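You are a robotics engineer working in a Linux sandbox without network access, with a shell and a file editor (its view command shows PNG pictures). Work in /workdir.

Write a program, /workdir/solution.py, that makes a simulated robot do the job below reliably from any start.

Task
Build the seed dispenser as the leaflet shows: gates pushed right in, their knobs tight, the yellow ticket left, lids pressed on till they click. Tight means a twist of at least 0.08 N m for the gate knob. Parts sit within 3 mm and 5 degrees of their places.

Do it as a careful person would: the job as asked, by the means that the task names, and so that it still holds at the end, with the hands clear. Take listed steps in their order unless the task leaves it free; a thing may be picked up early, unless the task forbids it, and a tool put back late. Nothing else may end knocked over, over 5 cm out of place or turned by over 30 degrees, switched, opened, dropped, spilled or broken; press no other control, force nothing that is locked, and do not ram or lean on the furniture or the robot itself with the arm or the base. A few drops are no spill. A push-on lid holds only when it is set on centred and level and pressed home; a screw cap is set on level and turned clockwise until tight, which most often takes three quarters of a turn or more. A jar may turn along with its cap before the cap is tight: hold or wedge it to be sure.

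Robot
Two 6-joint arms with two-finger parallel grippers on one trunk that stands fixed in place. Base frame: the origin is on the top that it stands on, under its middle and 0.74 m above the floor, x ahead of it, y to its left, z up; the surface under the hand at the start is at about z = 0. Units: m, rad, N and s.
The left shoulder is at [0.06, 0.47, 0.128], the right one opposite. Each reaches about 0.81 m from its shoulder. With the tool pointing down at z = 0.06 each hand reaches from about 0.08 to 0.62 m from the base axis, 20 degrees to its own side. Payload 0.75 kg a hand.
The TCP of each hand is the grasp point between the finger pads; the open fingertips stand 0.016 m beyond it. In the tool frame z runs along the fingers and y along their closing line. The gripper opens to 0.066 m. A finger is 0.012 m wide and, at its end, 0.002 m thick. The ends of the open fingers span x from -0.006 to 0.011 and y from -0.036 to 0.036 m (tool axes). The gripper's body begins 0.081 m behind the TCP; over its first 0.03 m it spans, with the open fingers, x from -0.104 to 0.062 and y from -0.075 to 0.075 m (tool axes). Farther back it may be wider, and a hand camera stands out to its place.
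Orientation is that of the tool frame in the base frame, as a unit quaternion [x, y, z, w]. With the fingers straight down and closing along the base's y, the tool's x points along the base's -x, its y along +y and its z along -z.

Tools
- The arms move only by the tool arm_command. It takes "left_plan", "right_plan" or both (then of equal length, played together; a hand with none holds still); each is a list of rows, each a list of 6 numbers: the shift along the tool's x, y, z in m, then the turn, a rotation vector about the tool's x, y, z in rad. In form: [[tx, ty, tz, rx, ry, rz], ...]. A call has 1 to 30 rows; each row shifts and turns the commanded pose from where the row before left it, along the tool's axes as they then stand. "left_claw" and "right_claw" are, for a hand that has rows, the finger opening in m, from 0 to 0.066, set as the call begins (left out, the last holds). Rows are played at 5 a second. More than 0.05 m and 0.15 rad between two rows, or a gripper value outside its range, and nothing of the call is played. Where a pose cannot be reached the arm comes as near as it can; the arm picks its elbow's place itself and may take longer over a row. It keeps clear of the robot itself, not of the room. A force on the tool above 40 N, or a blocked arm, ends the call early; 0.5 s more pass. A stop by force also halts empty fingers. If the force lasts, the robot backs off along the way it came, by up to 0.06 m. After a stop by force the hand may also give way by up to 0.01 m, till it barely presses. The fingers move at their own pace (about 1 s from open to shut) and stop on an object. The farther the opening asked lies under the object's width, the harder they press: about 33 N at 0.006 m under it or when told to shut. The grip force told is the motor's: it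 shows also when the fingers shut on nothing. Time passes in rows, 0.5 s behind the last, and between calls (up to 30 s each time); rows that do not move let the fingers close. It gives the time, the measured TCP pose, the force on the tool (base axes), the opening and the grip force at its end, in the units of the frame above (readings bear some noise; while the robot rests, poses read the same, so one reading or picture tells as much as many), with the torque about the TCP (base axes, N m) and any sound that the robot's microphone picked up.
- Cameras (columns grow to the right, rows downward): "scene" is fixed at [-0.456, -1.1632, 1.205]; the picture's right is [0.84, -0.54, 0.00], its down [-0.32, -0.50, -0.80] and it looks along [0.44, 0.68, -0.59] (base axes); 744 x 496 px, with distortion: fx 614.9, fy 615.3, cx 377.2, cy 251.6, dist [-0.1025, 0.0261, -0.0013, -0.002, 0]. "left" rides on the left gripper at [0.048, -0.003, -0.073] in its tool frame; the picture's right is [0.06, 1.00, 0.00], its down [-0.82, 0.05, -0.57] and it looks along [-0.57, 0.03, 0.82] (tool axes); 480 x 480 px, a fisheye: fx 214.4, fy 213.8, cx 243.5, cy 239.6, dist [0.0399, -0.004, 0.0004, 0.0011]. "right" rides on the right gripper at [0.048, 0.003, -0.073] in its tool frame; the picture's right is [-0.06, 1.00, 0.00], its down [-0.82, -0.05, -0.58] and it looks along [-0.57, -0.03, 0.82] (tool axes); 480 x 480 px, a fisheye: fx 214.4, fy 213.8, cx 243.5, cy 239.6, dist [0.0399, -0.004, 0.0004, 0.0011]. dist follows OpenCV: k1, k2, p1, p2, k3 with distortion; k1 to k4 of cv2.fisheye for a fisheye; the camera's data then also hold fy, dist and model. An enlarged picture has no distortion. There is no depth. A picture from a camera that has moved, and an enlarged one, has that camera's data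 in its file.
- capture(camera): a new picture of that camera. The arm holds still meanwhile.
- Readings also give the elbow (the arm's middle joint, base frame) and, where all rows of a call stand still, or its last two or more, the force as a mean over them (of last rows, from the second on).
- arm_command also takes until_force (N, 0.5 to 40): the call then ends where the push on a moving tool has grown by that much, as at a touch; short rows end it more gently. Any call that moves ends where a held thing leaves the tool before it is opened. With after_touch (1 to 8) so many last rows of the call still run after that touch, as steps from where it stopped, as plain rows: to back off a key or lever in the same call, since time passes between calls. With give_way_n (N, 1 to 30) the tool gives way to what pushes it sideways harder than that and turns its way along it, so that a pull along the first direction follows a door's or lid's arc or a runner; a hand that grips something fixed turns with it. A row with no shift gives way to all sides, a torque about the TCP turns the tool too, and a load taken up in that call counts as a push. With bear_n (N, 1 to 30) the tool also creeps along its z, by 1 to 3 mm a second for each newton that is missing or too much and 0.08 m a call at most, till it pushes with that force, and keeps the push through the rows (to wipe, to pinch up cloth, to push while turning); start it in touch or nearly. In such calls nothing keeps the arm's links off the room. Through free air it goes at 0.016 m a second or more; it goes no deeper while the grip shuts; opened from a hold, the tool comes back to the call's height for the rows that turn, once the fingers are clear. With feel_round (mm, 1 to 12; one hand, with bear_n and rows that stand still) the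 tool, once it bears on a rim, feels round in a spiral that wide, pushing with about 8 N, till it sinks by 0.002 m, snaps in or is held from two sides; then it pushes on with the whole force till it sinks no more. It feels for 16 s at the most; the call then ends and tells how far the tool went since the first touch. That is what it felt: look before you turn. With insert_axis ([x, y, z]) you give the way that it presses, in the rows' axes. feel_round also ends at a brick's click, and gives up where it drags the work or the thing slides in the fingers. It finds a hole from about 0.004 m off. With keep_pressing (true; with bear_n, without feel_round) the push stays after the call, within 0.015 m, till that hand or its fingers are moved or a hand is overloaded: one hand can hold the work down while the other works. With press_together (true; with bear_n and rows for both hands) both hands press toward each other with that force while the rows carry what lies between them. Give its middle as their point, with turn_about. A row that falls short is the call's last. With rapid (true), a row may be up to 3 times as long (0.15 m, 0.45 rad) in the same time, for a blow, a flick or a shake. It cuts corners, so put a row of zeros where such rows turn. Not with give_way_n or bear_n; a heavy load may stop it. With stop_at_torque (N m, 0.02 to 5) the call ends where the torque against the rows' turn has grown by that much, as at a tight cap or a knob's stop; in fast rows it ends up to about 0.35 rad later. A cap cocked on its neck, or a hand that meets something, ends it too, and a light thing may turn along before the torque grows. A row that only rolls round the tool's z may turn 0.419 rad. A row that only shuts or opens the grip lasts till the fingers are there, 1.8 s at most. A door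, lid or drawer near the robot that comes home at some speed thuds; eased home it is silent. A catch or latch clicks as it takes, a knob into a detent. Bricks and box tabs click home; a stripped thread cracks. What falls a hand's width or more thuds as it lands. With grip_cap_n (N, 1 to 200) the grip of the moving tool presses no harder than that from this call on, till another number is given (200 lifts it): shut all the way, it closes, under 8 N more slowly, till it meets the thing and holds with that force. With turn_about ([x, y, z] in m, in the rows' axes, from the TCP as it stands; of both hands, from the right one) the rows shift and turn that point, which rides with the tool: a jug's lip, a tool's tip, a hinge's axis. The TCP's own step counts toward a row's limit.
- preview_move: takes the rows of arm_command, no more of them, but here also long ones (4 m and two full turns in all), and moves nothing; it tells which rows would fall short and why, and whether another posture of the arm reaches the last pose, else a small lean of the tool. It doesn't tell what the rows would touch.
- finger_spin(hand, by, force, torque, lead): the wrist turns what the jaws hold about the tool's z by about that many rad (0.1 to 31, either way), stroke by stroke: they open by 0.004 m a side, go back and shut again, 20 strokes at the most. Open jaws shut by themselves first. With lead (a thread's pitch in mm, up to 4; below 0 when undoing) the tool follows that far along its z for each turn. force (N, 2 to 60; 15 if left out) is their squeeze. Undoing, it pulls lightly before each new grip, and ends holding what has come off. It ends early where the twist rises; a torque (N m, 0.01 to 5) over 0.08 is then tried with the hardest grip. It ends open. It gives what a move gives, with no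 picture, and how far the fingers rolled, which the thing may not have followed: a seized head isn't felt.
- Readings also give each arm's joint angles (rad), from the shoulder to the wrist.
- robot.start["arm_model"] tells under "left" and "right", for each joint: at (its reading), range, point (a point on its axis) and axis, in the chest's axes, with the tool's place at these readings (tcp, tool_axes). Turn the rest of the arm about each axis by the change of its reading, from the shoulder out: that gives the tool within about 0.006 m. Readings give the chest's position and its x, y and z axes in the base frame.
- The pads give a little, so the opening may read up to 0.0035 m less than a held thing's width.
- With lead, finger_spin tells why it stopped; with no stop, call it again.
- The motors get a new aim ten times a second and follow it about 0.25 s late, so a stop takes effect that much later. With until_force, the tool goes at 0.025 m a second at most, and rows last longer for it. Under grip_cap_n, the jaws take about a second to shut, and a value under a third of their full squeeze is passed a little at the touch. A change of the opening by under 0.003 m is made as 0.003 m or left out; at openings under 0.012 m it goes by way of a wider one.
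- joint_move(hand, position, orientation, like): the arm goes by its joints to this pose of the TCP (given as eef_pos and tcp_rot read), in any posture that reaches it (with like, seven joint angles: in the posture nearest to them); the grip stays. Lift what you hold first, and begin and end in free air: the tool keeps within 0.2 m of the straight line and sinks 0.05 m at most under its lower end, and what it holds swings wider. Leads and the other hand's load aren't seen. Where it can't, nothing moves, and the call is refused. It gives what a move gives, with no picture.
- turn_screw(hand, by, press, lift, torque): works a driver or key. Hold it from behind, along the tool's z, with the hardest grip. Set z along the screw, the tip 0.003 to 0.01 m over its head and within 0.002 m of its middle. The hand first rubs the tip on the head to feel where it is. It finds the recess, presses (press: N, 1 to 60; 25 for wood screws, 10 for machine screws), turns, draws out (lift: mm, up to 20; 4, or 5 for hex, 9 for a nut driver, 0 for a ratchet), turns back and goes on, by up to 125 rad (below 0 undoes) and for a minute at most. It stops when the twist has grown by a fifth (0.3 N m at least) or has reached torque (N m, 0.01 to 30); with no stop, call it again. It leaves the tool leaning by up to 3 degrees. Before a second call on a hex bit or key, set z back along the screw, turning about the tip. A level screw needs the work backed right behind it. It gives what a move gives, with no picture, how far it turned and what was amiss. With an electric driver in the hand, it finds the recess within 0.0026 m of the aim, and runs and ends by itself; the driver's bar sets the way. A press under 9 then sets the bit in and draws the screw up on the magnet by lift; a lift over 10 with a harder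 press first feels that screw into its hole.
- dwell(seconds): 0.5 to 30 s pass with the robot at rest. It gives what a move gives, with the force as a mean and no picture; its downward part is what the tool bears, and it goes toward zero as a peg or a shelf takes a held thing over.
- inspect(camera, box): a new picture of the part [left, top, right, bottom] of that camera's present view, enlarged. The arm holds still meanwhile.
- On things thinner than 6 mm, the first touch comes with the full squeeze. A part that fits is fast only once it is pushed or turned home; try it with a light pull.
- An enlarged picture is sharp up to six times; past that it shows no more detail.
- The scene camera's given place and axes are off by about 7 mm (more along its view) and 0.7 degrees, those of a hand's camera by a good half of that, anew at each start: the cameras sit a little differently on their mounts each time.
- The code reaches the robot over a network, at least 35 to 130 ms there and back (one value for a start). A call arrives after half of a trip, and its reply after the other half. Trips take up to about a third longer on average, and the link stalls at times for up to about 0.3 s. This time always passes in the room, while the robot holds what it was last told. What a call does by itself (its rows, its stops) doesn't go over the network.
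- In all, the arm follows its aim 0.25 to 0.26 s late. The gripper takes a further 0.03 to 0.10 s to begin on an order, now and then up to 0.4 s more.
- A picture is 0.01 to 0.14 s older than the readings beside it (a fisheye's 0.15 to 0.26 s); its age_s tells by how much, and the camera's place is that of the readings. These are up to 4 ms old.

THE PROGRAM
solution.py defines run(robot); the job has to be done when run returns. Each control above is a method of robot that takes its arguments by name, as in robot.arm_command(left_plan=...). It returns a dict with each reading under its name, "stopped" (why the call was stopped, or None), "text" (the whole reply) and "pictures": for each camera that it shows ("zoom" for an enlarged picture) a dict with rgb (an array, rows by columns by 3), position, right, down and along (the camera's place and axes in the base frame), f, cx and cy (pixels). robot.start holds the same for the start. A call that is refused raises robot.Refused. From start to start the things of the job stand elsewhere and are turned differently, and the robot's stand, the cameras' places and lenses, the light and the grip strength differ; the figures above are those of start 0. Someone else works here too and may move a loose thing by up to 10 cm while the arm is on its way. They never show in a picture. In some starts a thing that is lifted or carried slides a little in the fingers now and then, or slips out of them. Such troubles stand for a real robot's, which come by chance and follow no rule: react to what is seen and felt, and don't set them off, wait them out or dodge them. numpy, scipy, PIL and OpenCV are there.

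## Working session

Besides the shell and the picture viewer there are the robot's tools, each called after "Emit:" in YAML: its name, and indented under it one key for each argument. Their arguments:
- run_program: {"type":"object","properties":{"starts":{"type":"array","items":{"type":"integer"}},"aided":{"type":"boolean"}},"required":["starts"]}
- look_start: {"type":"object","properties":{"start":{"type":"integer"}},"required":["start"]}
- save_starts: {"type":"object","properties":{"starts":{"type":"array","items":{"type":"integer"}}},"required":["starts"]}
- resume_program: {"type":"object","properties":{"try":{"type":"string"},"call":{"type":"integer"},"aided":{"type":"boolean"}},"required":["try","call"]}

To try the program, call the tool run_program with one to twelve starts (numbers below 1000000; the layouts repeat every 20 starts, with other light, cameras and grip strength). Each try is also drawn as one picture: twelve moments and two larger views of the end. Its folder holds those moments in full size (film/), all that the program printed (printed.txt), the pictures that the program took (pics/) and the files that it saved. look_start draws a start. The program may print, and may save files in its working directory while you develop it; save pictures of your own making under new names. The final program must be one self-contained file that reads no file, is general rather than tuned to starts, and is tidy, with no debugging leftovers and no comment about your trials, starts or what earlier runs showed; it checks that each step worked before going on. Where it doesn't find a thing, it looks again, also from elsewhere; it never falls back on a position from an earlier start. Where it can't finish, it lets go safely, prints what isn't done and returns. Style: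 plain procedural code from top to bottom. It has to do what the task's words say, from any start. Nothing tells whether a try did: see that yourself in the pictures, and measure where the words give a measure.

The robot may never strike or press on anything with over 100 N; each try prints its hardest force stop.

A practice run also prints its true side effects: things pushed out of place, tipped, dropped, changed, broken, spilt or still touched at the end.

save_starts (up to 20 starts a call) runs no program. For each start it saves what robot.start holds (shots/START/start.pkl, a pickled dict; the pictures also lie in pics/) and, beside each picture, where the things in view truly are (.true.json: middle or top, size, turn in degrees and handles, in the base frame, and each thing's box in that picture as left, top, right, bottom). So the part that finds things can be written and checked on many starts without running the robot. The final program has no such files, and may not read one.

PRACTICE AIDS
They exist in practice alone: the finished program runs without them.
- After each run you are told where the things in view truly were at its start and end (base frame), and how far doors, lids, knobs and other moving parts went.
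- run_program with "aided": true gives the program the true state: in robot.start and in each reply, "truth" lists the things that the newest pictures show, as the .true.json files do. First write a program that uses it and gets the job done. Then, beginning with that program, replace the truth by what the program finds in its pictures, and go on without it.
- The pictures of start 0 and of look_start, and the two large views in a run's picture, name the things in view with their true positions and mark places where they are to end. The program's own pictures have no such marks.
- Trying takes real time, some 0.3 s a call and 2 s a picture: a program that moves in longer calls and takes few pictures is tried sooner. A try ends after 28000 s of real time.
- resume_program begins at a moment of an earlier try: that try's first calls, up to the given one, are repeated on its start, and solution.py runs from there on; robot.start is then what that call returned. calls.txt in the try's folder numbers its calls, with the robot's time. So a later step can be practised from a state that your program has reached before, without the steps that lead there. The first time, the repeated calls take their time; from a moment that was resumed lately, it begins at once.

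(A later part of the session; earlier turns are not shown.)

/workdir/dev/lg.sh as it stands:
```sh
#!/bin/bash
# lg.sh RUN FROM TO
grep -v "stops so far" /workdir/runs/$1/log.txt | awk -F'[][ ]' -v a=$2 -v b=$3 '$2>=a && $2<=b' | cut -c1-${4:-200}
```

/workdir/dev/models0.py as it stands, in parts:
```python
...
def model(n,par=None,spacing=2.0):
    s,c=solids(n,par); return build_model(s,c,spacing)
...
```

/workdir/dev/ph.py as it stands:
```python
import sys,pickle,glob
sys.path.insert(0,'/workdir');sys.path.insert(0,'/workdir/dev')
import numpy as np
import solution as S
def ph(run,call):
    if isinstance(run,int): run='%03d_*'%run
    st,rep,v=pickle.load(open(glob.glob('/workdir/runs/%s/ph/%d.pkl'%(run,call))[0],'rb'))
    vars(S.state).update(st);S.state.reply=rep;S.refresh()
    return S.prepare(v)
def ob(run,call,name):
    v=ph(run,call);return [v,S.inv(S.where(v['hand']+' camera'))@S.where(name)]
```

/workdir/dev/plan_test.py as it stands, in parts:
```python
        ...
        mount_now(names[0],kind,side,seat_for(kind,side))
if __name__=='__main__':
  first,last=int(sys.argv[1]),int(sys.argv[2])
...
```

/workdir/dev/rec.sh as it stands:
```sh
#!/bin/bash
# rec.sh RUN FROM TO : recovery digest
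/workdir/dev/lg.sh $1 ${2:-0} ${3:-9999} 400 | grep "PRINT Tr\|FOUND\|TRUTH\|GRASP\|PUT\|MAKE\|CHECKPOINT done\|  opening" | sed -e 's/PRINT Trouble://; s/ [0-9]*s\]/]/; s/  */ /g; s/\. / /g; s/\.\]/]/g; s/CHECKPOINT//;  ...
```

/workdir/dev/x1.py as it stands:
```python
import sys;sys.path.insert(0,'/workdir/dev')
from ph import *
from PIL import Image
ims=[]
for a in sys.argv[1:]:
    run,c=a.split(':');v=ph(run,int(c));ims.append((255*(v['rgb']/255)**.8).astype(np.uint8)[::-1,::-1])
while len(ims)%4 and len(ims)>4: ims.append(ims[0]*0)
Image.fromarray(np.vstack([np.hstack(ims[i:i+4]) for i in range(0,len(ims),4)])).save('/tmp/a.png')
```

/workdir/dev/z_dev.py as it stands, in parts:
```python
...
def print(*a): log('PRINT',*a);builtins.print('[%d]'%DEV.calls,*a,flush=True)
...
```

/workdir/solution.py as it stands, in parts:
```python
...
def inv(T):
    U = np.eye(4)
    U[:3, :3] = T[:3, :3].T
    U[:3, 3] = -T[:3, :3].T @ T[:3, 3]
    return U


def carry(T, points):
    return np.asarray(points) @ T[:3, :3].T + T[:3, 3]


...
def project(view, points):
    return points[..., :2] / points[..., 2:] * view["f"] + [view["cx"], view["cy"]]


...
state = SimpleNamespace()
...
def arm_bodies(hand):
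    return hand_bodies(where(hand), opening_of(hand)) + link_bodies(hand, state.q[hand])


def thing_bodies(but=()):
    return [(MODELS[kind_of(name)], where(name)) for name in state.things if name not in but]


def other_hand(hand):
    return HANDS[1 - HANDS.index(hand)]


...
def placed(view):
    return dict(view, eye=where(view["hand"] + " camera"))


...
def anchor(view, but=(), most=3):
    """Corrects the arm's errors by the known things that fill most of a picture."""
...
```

```bash
cd /tmp/w && python /workdir/dev/x1.py 034_start1:489 034_start11:754 034_start2:451 034_start3:543 034_start4:363 034_start6:502 034_start7:442 034_start8:247 034_start9:283 034_start9:289 034_start10:268 034_start5:259; /workdir/dev/rec.sh 034_start11 690 760 | tail -5;  /workdir/dev/rec.sh 034_start4 300 365 | tail -5
```

```text
[692] opening 47.9
[724]  done spout 1 
[725] GRASP left hopper 2 grip [ 36 0 107] yaw -90 tilt 30 [425 -15 0 0 -0 8]
[735] opening 2.2
[744] forced drop of hopper 2.
[333]  done spout -1 
[333] MAKE ROOM spout 2
[334] GRASP right hopper 2 grip [ 0 0 104] yaw 0 tilt 20 [507 -80 0 0 -0 2]
[345] opening 57.3
[354] forced drop of hopper 2.
```

View /tmp/a.png

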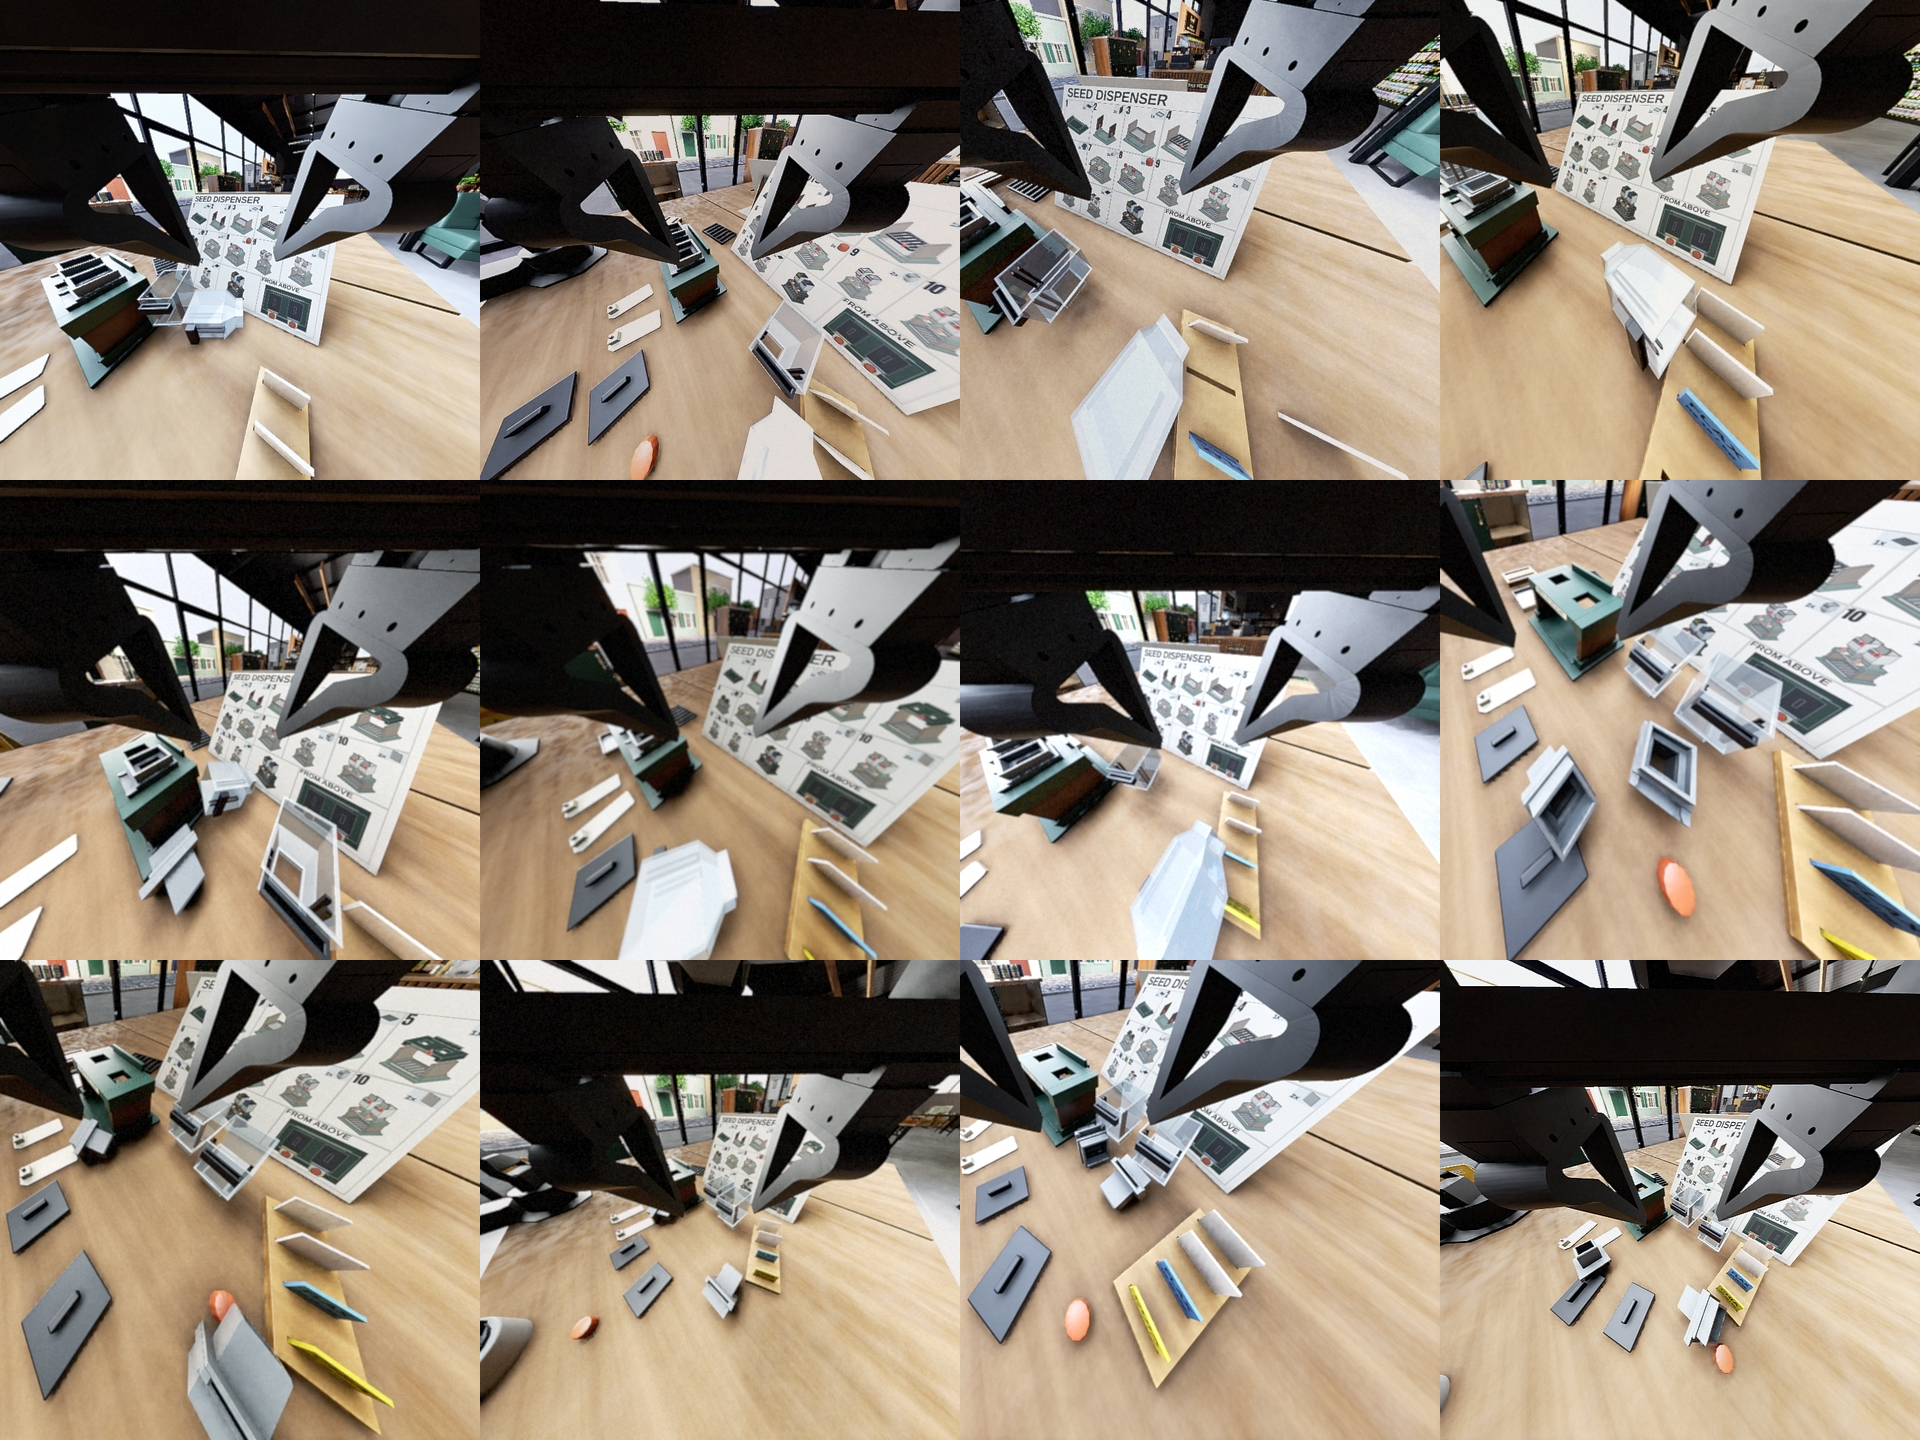

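```bash
cd /tmp/w && cat > col.py <<'E'
import sys;sys.path.insert(0,'/workdir/dev')
from ph import *
from solution import *
from PIL import Image
def outline(view,model,T,mask,val=1):
    X=carry(inv(view['eye'])@T,model['points'])
    X=X[X[:,2]>0.01]
    if len(X)>2: cv2.fillConvexPoly(mask,cv2.convexHull(project(view,X).clip(-3000,3000).astype(np.int32)),val)
def foreign(view,but):
    hand=view['hand']
    known=np.zeros((480,480),np.uint8)
    for m,T in thing_bodies(but)+state.furniture+arm_bodies(hand)[:3]+arm_bodies(other_hand(hand)): outline(view,m,T,known)
    v,u=np.mgrid[:480,:480]
    rays=np.dstack([(u-view['cx'])/view['f'],(v-view['cy'])/view['f'],np.ones((480,480))])@view['eye'][:3,:3].T
    at=view['eye'][:3,3]+rays*(view['eye'][2,3]/(-rays[...,2:]).clip(1e-3))
    table=(np.abs(at[...,0]-0.35)<0.42)&(np.abs(at[...,1]-0.05)<0.6)
    free=table&(cv2.dilate(known,np.ones((7,7)))==0)
    t=cv2.GaussianBlur(np.log(view['rgb'].astype(np.float32)+10),(0,0),1.2)
    c=t@np.array([[1,-.5],[0,1],[-1,-.5]],np.float32)
    c0=np.median(c[free],0)
    return c,c0,free
if __name__=='__main__':
    ims=[]
    for a in sys.argv[1:]:
        run,c,n=a.split(':');v=ph(run,int(c));n=n.replace('_',' ');anchor(v,[n],6);v=placed(v)
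        c,c0,free=foreign(v,[n]);print(a,c0)
        f=(c[...,0]<0.5*c0[0])|(np.abs(c[...,1]-c0[1])>0.2)
        im=v['rgb'].copy();im[~free]//=3;im[f&free]=im[f&free]//2+np.array([0,0,127],np.uint8)
        ims.append(im[::-1,::-1])
    Image.fromarray(np.vstack([np.hstack(ims[i:i+4]) for i in range(0,len(ims),4)])).resize((1600,400*len(ims)//4)).save('/tmp/a.png')
E
python col.py 034_start1:491:hopper_1 034_start11:754:hopper_2 034_start2:451:hopper_1 034_start3:543:hopper_2 034_start4:363:hopper_2 034_start6:502:hopper_2 034_start7:442:hopper_1 034_start8:247:spout_2 034_start9:291:spout_1 034_start8:249:spout_2 034_start10:270:spout_1 034_start5:261:spout_1
```

```text
034_start1:491:hopper_1 [0.2536254  0.01856899]
034_start11:754:hopper_2 [0.36445355 0.01156306]
034_start2:451:hopper_1 [0.33166933 0.01773334]
034_start3:543:hopper_2 [0.44325495 0.05154359]
034_start4:363:hopper_2 [0.4711225  0.03854823]
034_start6:502:hopper_2 [0.5258882  0.04090834]
034_start7:442:hopper_1 [0.27185273 0.01719868]
034_start8:247:spout_2 [0.3523631  0.01860881]
034_start9:291:spout_1 [0.42832875 0.05732667]
034_start8:249:spout_2 [0.3423996  0.01556683]
034_start10:270:spout_1 [0.35499048 0.0181644 ]
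034_start5:261:spout_1 [0.33703375 0.03981948]
```

View /tmp/a.png

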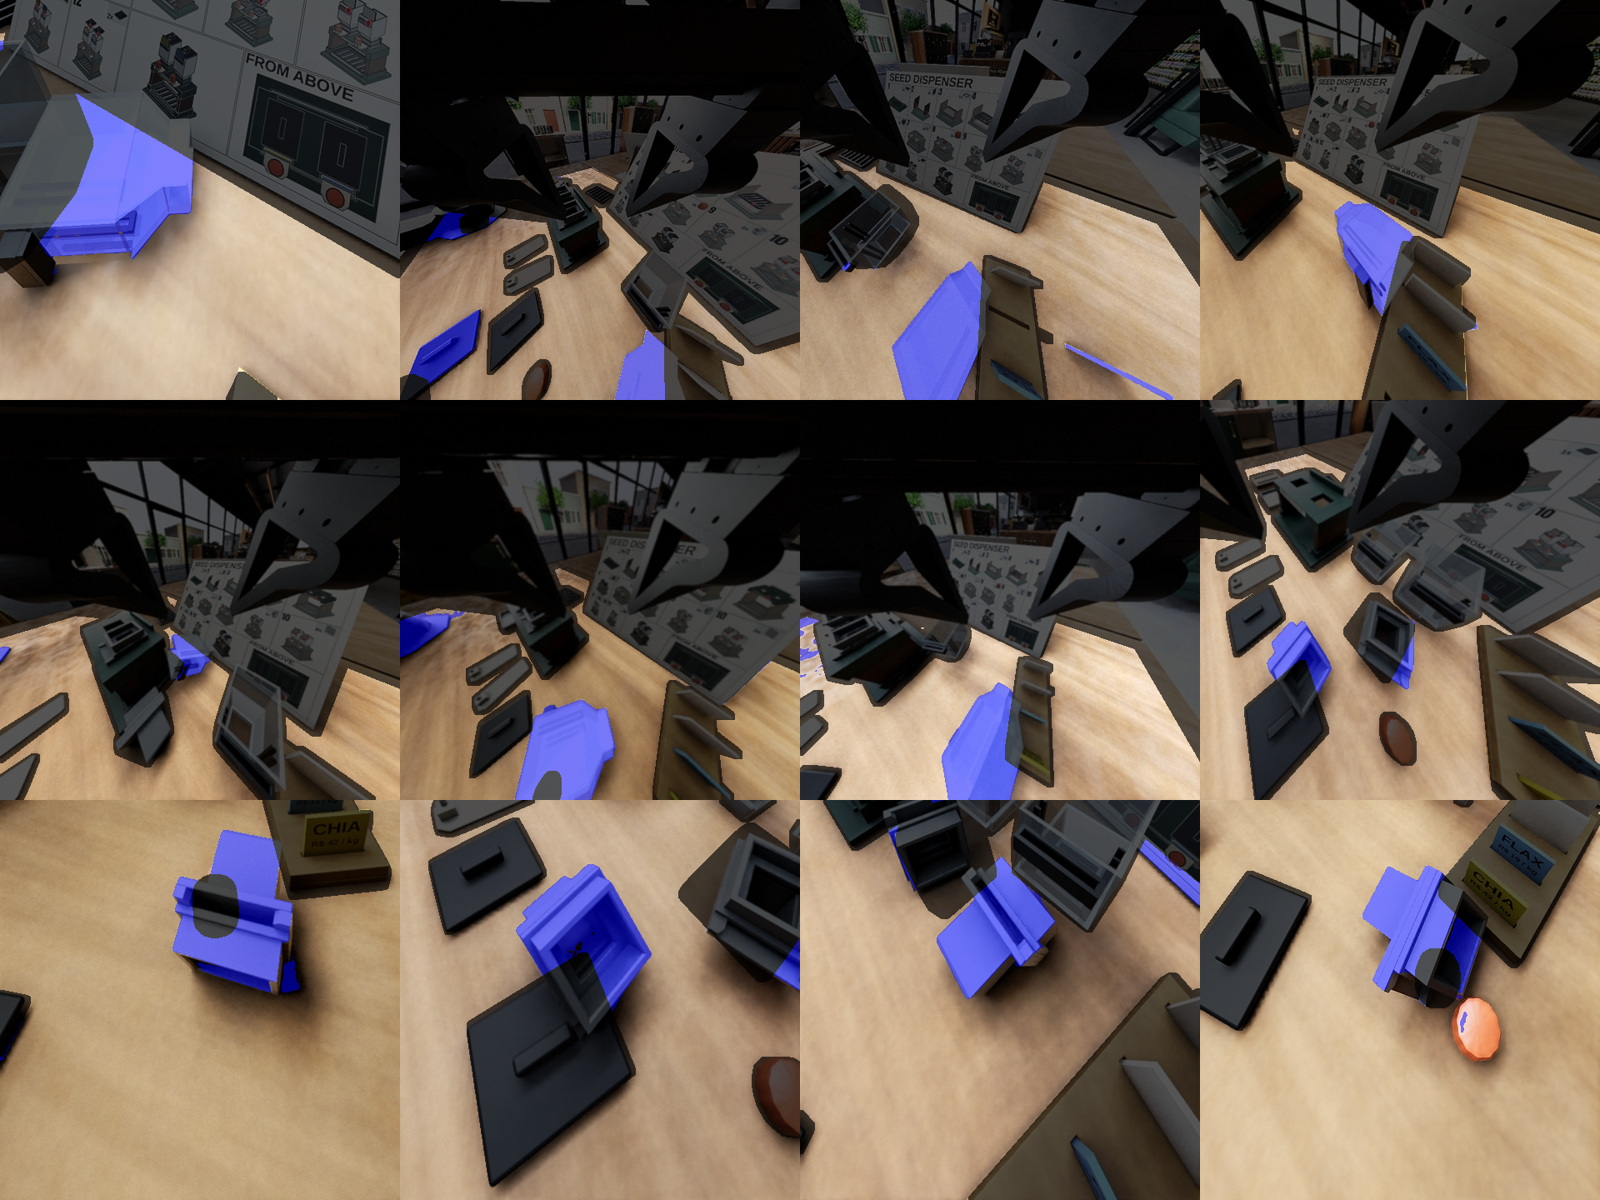

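```bash
cd /workdir; ls; wc -l src/*.py; cat dev/build.sh; cat dev/go.sh; cat src/a_geom.py src/b_parts.py
```

```text
__pycache__
dev
log.txt
pics
runs
shots
solution.py
src
start0
   190 src/a_geom.py
    86 src/b_parts.py
    87 src/c_kin.py
   214 src/d_edge.py
   167 src/e_belief.py
   287 src/f_move.py
   218 src/g_look.py
   219 src/h_find.py
   270 src/i_plan.py
   194 src/j_take.py
   284 src/k_fit.py
    99 src/m_main.py
  2315 total
#!/bin/bash
# build.sh [dev files...]
cd /workdir/src; cat [a-y]_*.py $(for f in "$@"; do echo /workdir/dev/$f; done) > /workdir/solution.py
#!/bin/bash
# go.sh RUN CALL LAST : dev build that resumes from a checkpoint
if [ "$1" = "-" ]; then ck=None; else ck="'$(ls -d /workdir/runs/$1*|head -1)/ck/$2.pkl'"; fi
echo "def run(robot): steps(robot,$ck,${3:-99})" > /workdir/dev/main.py
/workdir/dev/build.sh z_dev.py main.py; python -m py_compile /workdir/solution.py
from functools import cache
from itertools import islice, product
from types import SimpleNamespace

import cv2
import numpy as np
from scipy.spatial import ConvexHull
from scipy.spatial.transform import Rotation

MM = 0.001
DEG = np.pi / 180


# ---------------------------------------------------------------- poses

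def turn(vector):
    return cv2.Rodrigues(np.array(vector, float))[0]


def pose(x=0.0, y=0.0, z=0.0, yaw=0.0, pitch=0.0, roll=0.0):
    """A 4x4 pose from a place in m and angles in degrees."""
    T = np.eye(4)
    T[:3, :3] = turn([0, 0, yaw * DEG]) @ turn([0, pitch * DEG, 0]) @ turn([roll * DEG, 0, 0])
    T[:3, 3] = x, y, z
    return T


def inv(T):
    U = np.eye(4)
    U[:3, :3] = T[:3, :3].T
    U[:3, 3] = -T[:3, :3].T @ T[:3, 3]
    return U


def carry(T, points):
    return np.asarray(points) @ T[:3, :3].T + T[:3, 3]


def twist(d):
    """The pose made of the shift d[:3] and the rotation vector d[3:]."""
    T = np.eye(4)
    T[:3, :3] = turn(d[3:])
    T[:3, 3] = d[:3]
    return T


def untwist(T):
    sine = 0.5 * np.array([T[2, 1] - T[1, 2], T[0, 2] - T[2, 0], T[1, 0] - T[0, 1]])
    angle = np.arctan2(np.linalg.norm(sine), 0.5 * (np.trace(T[:3, :3]) - 1))
    vector = sine / np.sinc(angle / np.pi) if angle < 3 else Rotation.from_matrix(T[:3, :3]).as_rotvec()
    return np.concatenate([T[:3, 3], vector])


def skew(v):
    return np.array([[0, -v[2], v[1]], [v[2], 0, -v[0]], [-v[1], v[0], 0]])


def adjoint(T):
    """Takes a small motion in the frame T to the same motion in T's parent frame."""
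    A = np.zeros((6, 6))
    A[:3, :3] = A[3:, 3:] = T[:3, :3]
    A[:3, 3:] = skew(T[:3, 3]) @ T[:3, :3]
    return A


def spread(shift, angle):
    """A pose covariance from standard deviations in mm and degrees."""
    return np.diag(np.r_[np.ones(3) * shift * MM, np.ones(3) * angle * DEG] ** 2)


def in_own_axes(T, cov, point):
    """A covariance about a point of the pose T and along the base's axes, told about and along T itself."""
    A = adjoint(inv(T) @ pose(*carry(T, point)))
    return A @ cov @ A.T


def stands(T):
    return T[2, 2] > 0.97


def yaw_of(T):
    return np.degrees(np.arctan2(T[1, 0], T[0, 0]))


# ---------------------------------------------------------------- solid models

def box(x0, x1, y0, y1, z0, z1):
    return [(x, y, z) for x in (x0, x1) for y in (y0, y1) for z in (z0, z1)]


def slab(x, y, dx, dy, z0, z1):
    return box(x - dx / 2, x + dx / 2, y - dy / 2, y + dy / 2, z0, z1)


def prism(outline, z0, z1):
    return [(x, y, z) for x, y in outline for z in (z0, z1)]


def frame(x, y, dx, dy, hx, hy, z0, z1, bevel=0.0):
    """Four walls, dx by dy outside, round a hole of hx by hy whose upper edge may be bevelled."""
    def section(outer, inner):
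        top = [(inner / 2, z1 - bevel), (inner / 2 + bevel, z1)] if bevel else [(inner / 2, z1)]
        return [(inner / 2, z0), (outer / 2, z0), (outer / 2, z1)] + top
    return [[(x + s * a, y + b, z) for a, z in section(dx, hx) for b in (-dy / 2, dy / 2)] for s in (-1, 1)] + \
           [[(x + b, y + s * a, z) for a, z in section(dy, hy) for b in (-dx / 2, dx / 2)] for s in (-1, 1)]


def faces_of(corners):
    planes = []
    for plane in ConvexHull(corners).equations:
        if not any(np.allclose(plane, other, atol=1e-6) for other in planes):
            planes.append(plane)
    return np.array(planes)


def stack_planes(solids):
    planes = [faces_of(corners) for corners in solids]
    most = max(len(p) for p in planes)
    return np.array([np.vstack([p] + [p[:1]] * (most - len(p))) for p in planes])


def build_model(solids, clear=(), spacing=2.0):
    """Points along the creases of a union of convex solids, given by their corners in mm."""
    every = [np.array(s, float) * MM for s in list(solids) + list(clear)]
    planes = stack_planes(every)
    points, tangents = [], []
    for corners in every:
        faces = faces_of(corners)
        on = np.abs(corners @ faces[:, :3].T + faces[:, 3]) < 1e-7
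        for i in range(len(corners)):
            for j in range(i):
                if (on[i] & on[j]).sum() < 2:
                    continue
                way = corners[j] - corners[i]
                length = np.linalg.norm(way)
                count = int(round(length / (spacing * MM)))
                for t in (np.arange(count) + 0.5) / max(count, 1):
                    points.append(corners[i] + t * way)
                    tangents.append(way / length)
    points, tangents = np.array(points), np.array(tangents)
    u = np.cross(tangents, np.eye(3)[np.abs(tangents).argmin(1)])
    u /= np.linalg.norm(u, axis=1, keepdims=True)
    v = np.cross(tangents, u)
    filled = np.zeros(len(points), int)
    for a in (np.arange(24) + 0.5) * np.pi / 12:
        probe = points + 0.1 * MM * (np.cos(a) * u + np.sin(a) * v)
        filled += ((planes[:, :, :3] @ probe.T + planes[:, :, 3:]).max(1) < 0).any(0)
    keep = np.flatnonzero((filled != 12) & (filled < 24))
    cells = np.c_[np.round(points[keep] / (0.5 * MM)), np.round(np.abs(tangents[keep]))]
    keep = keep[np.sort(np.unique(cells, axis=0, return_index=True)[1])]
    corners = np.vstack(every)
    return {"points": points[keep], "tangents": tangents[keep], "opaque": planes[:len(solids)], "planes": planes,
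            "low": corners.min(0), "high": corners.max(0)}


def hidden(points, eye, planes):
    """Which points a set of convex solids hides from the eye."""
    if not len(planes) or not len(points):
        return np.zeros(len(points), bool)
    a = (planes[:, :, :3] @ points.T + planes[:, :, 3:] + 0.05 * MM).astype(np.float32)
    b = (planes[:, :, :3] @ eye + planes[:, :, 3]).astype(np.float32)[:, :, None]
    closing = a - b
    t = a / np.where(np.abs(closing) < 1e-9, -1e-9, closing)
    enter = np.where(closing > 1e-9, t, 0).max(1).clip(0)
    leave = np.where(closing > 1e-9, 1, t).min(1).clip(None, 1)
    return (enter < leave).any(0)


def merge(placed):
    """One model made of several (model, pose) pairs."""
    most = max(m["opaque"].shape[1] for m, T in placed)
    opaque = [np.concatenate([m["opaque"]] + [m["opaque"][:, :1]] * (most - m["opaque"].shape[1]), 1) @ inv(T)
              for m, T in placed]
    points = np.vstack([carry(T, m["points"]) for m, T in placed])
    return {"points": points, "opaque": np.vstack(opaque), "low": points.min(0), "high": points.max(0),
            "tangents": np.vstack([m["tangents"] @ T[:3, :3].T for m, T in placed])}


def corners_of(model):
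    return np.array(box(*np.c_[model["low"], model["high"]].ravel()))


def middle_of(model):
    return (model["low"] + model["high"]) / 2


def radius_of(model):
    return np.linalg.norm(model["high"] - model["low"]) / 2


# ---------------------------------------------------------------- the parts (mm; x away from the front, y left, z up)

def ring(x, radius, count):
    return [(x + radius * np.cos(a), radius * np.sin(a)) for a in np.arange(count) * 2 * np.pi / count]


SIDES = (1, -1)
SHAPES = {
    "foot": [slab(0, 0, 139, 199, 0, 12)] + frame(0, 0, 107, 148, 102, 142, 12, 17)
    + [wall for s in SIDES for wall in frame(0, s * 84, 98.8, 20.8, 90.8, 12.8, 12, 36, 1)],
    "panel": [slab(0, 0, 90, 12, 1, 111) + slab(0, 0, 88, 10, 0, 112)],
    "pan": [slab(0, 0, 100, 140, 0, 4)] + frame(0, 0, 100, 140, 95.6, 135.6, 0, 18),
    "grid": frame(0, 0, 93, 133, 85.5, 126, 0, 13) + [slab(0, k * 21.2, 93, 4, 0, 13) for k in range(-2, 3)],
    "bracket": [box(-49, 49, -26.3, 26.3, 15.5, 30), box(41, 45, -59, 59, 30, 48)]
    + [solid for s in SIDES for solid in (box(s * 18.8, s * 49, -94, 94, 15.5, 30), box(-49, 49, s * 63.7, s * 94, 15.5, 30),
                                          box(-49, 49, s * 74.6, s * 94, 0, 30))],
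    "spout": frame(0, 0, 36, 36, 28, 28, 0, 36) + frame(0, 0, 56, 56, 28, 28, 36, 39.6)
    + frame(0, 0, 56, 56, 28, 28, 45.2, 49) + frame(0, 0, 49, 49, 41, 41, 49, 64, 1)
    + [box(-38, -28, -28, 28, 36, 39.6), box(22, 28, -28, 28, 39.6, 45.2)]
    + [prism([(-38, s * 28), (-38, s * 23), (-34, s * 20.5), (28, s * 20.5), (28, s * 28)], 39.6, 45.2) for s in SIDES],
    "gate": [prism([(x, s * y) for x, y in ((-49, 12), (-39, 20), (46, 20), (49, 17)) for s in SIDES], 0, 3.8),
             slab(-36, 0, 15.7, 15.7, 3.8, 17), prism(ring(-36, 3, 6), 17, 27)],
    "knob": [[(x, y, z) for radius, z in ((13, 0), (12.1, 19)) for x, y in ring(0, radius, 12)]],
    "hopper": frame(-42.6, 0, 9.8, 50, 3.8, 43.8, 88.5, 104, 0.8) + [slab(-42.6, 0, 9.8, 50, 88.5, 90.5)]
    + [[(-22 + k * x, s * y, z) for x, z in ((1.9, 40), (4.9, 40), (4.9, 107), (3.9, 107), (1.9, 105)) for y in (22, 26)]
       for k in SIDES for s in SIDES],
    "pane": [slab(0, 0, 3, 51, 0, 62)],
    "ticket": [slab(0, 0, 3, 43, 0, 45)],
    "lid": [slab(0, 0, 68.5, 50.5, 0, 6.5), slab(0, 0, 75.6, 57.6, 6.5, 8.9), slab(0, 0, 30.3, 6.9, 8.9, 23)],
    "block": [slab(0, 0, 112, 80, 0, 23.6)],
    "rack": [slab(0, 0, 151, 65, 0, 15.7)],
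}
SEE_THROUGH = {"hopper": frame(0, 0, 76, 58, 70, 52, 40, 115) + frame(0, 0, 40, 40, 34, 34, 0, 15.7)
               + [slab(0, 0, 40, 40, 15.7, 15.7)[::2] + slab(0, 0, 76, 58, 40, 40)[::2]]}
MODELS = {kind: build_model(solids, SEE_THROUGH.get(kind, ())) for kind, solids in SHAPES.items()}
# Only the knob's rims show as edges, not its flutes.
MODELS["knob"] = build_model(SHAPES["knob"], spacing=1.0)
RIMS = np.abs(MODELS["knob"]["tangents"][:, 2]) < 0.5
MODELS["knob"].update({key: MODELS["knob"][key][RIMS] for key in ("points", "tangents")})

# What stands in the two holders at the start.
CONTENTS = {
    "block": [("panel 1", pose(0, 0.024, 0.006)), ("panel 2", pose(0, -0.024, 0.006))],
    "rack": [(name, pose(x, 0, 0.006)) for name, x in
             (("ticket 1", -0.06), ("ticket 2", -0.02), ("pane 1", 0.02), ("pane 2", 0.06))],
}

# How a part that has toppled may lie (pitch and roll).
TOPPLED = {"hopper": [(0, 90), (0, -90), (90, 0), (-79, 0), (180, 0)], "spout": [(0, 82), (0, -82), (82, 0), (-68, 0), (180, 0)],
           "knob": [(90, 0)], "panel": [(0, 90), (90, 0)], "pane": [(90, 0)], "ticket": [(90, 0)]}

# The hand in the tool frame. A finger's y counts outward from its tip's face.
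FINGER_LINES = [((8.95, 0, 16), (-1.14, 0, 16)), ((-1.14, 0, 16), (-19.08, 5.02, -36)),
                ((9, 1.38, 16), (14.22, 13.14, -10)), ((8.95, 0, 16), (15.97, 3.88, -20)),
                ((2.8, 1.76, -1.69), (6.25, 3.75, -20)), ((2.8, 1.76, -1.69), (-7.07, 4.57, -30))]
FINGER = [[(x, y, 16.3) for x in (-1.5, 9.3) for y in (0, 1.6)] + [(x, y, -45) for x in (-23, 25) for y in (5.5, 27)],
          box(-24, 28, 6, 28, -81, -45)]
PINCH = pose(-0.004, 0, -0.011)
FINGERS = {s: build_model([np.multiply(solid, (1, s, 1)) for solid in FINGER], spacing=3.5) for s in SIDES}
PALM = build_model([box(-23, 23, -75, 75, -118, -81), box(20, 62, -10, 10, -106, -82), box(-108, -20, -24, 24, -152, -105),
                    box(-30, 30, -36, 36, -230, -118)], spacing=9)
ARM_LINK = build_model([box(-34, 34, -34, 34, 20, 330)], spacing=20)
LEAFLET_STAND = build_model([[(x, y, z) for x, z in ((0, 0), (148, 257), (296, 0)) for y in (-210, 210)]], spacing=6)
POLE = build_model([prism(ring(-4, 52, 12), 0, 45), slab(-4, 0, 72, 72, 45, 105), prism(ring(-4, 34, 6), 105, 1000)], spacing=40)
PATCH = build_model([prism(ring(0, 150, 8), -2, 0)], spacing=30)


def kind_of(name):
    return name.split()[0]


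def resting_poses(kind):
    """The poses in which a part may lie on the table with its middle over the origin, the upright one first."""
    poses = [pose(pitch=pitch, roll=roll) @ pose(*-middle_of(MODELS[kind])) for pitch, roll in [(0, 0)] + TOPPLED.get(kind, [])]
    return [pose(0, 0, -carry(T, MODELS[kind]["points"])[:, 2].min()) @ T for T in poses]


def finger_creases(opening):
    """The creases of both fingers that the hand's own camera sees."""
    lines = np.array([np.add(line, (0, opening / MM / 2, 0)) * (1, s, 1) for line in FINGER_LINES for s in SIDES]) * MM
    way = lines[:, 1] - lines[:, 0]
    points = (lines[:, :1] + np.linspace(0.06, 0.97, 20)[:, None] * way[:, None]).reshape(-1, 3)
    return {"points": points, "tangents": np.repeat(way / np.linalg.norm(way, axis=1, keepdims=True), 20, 0),
            "opaque": np.zeros((0, 4, 4)), "low": points.min(0), "high": points.max(0)}
```

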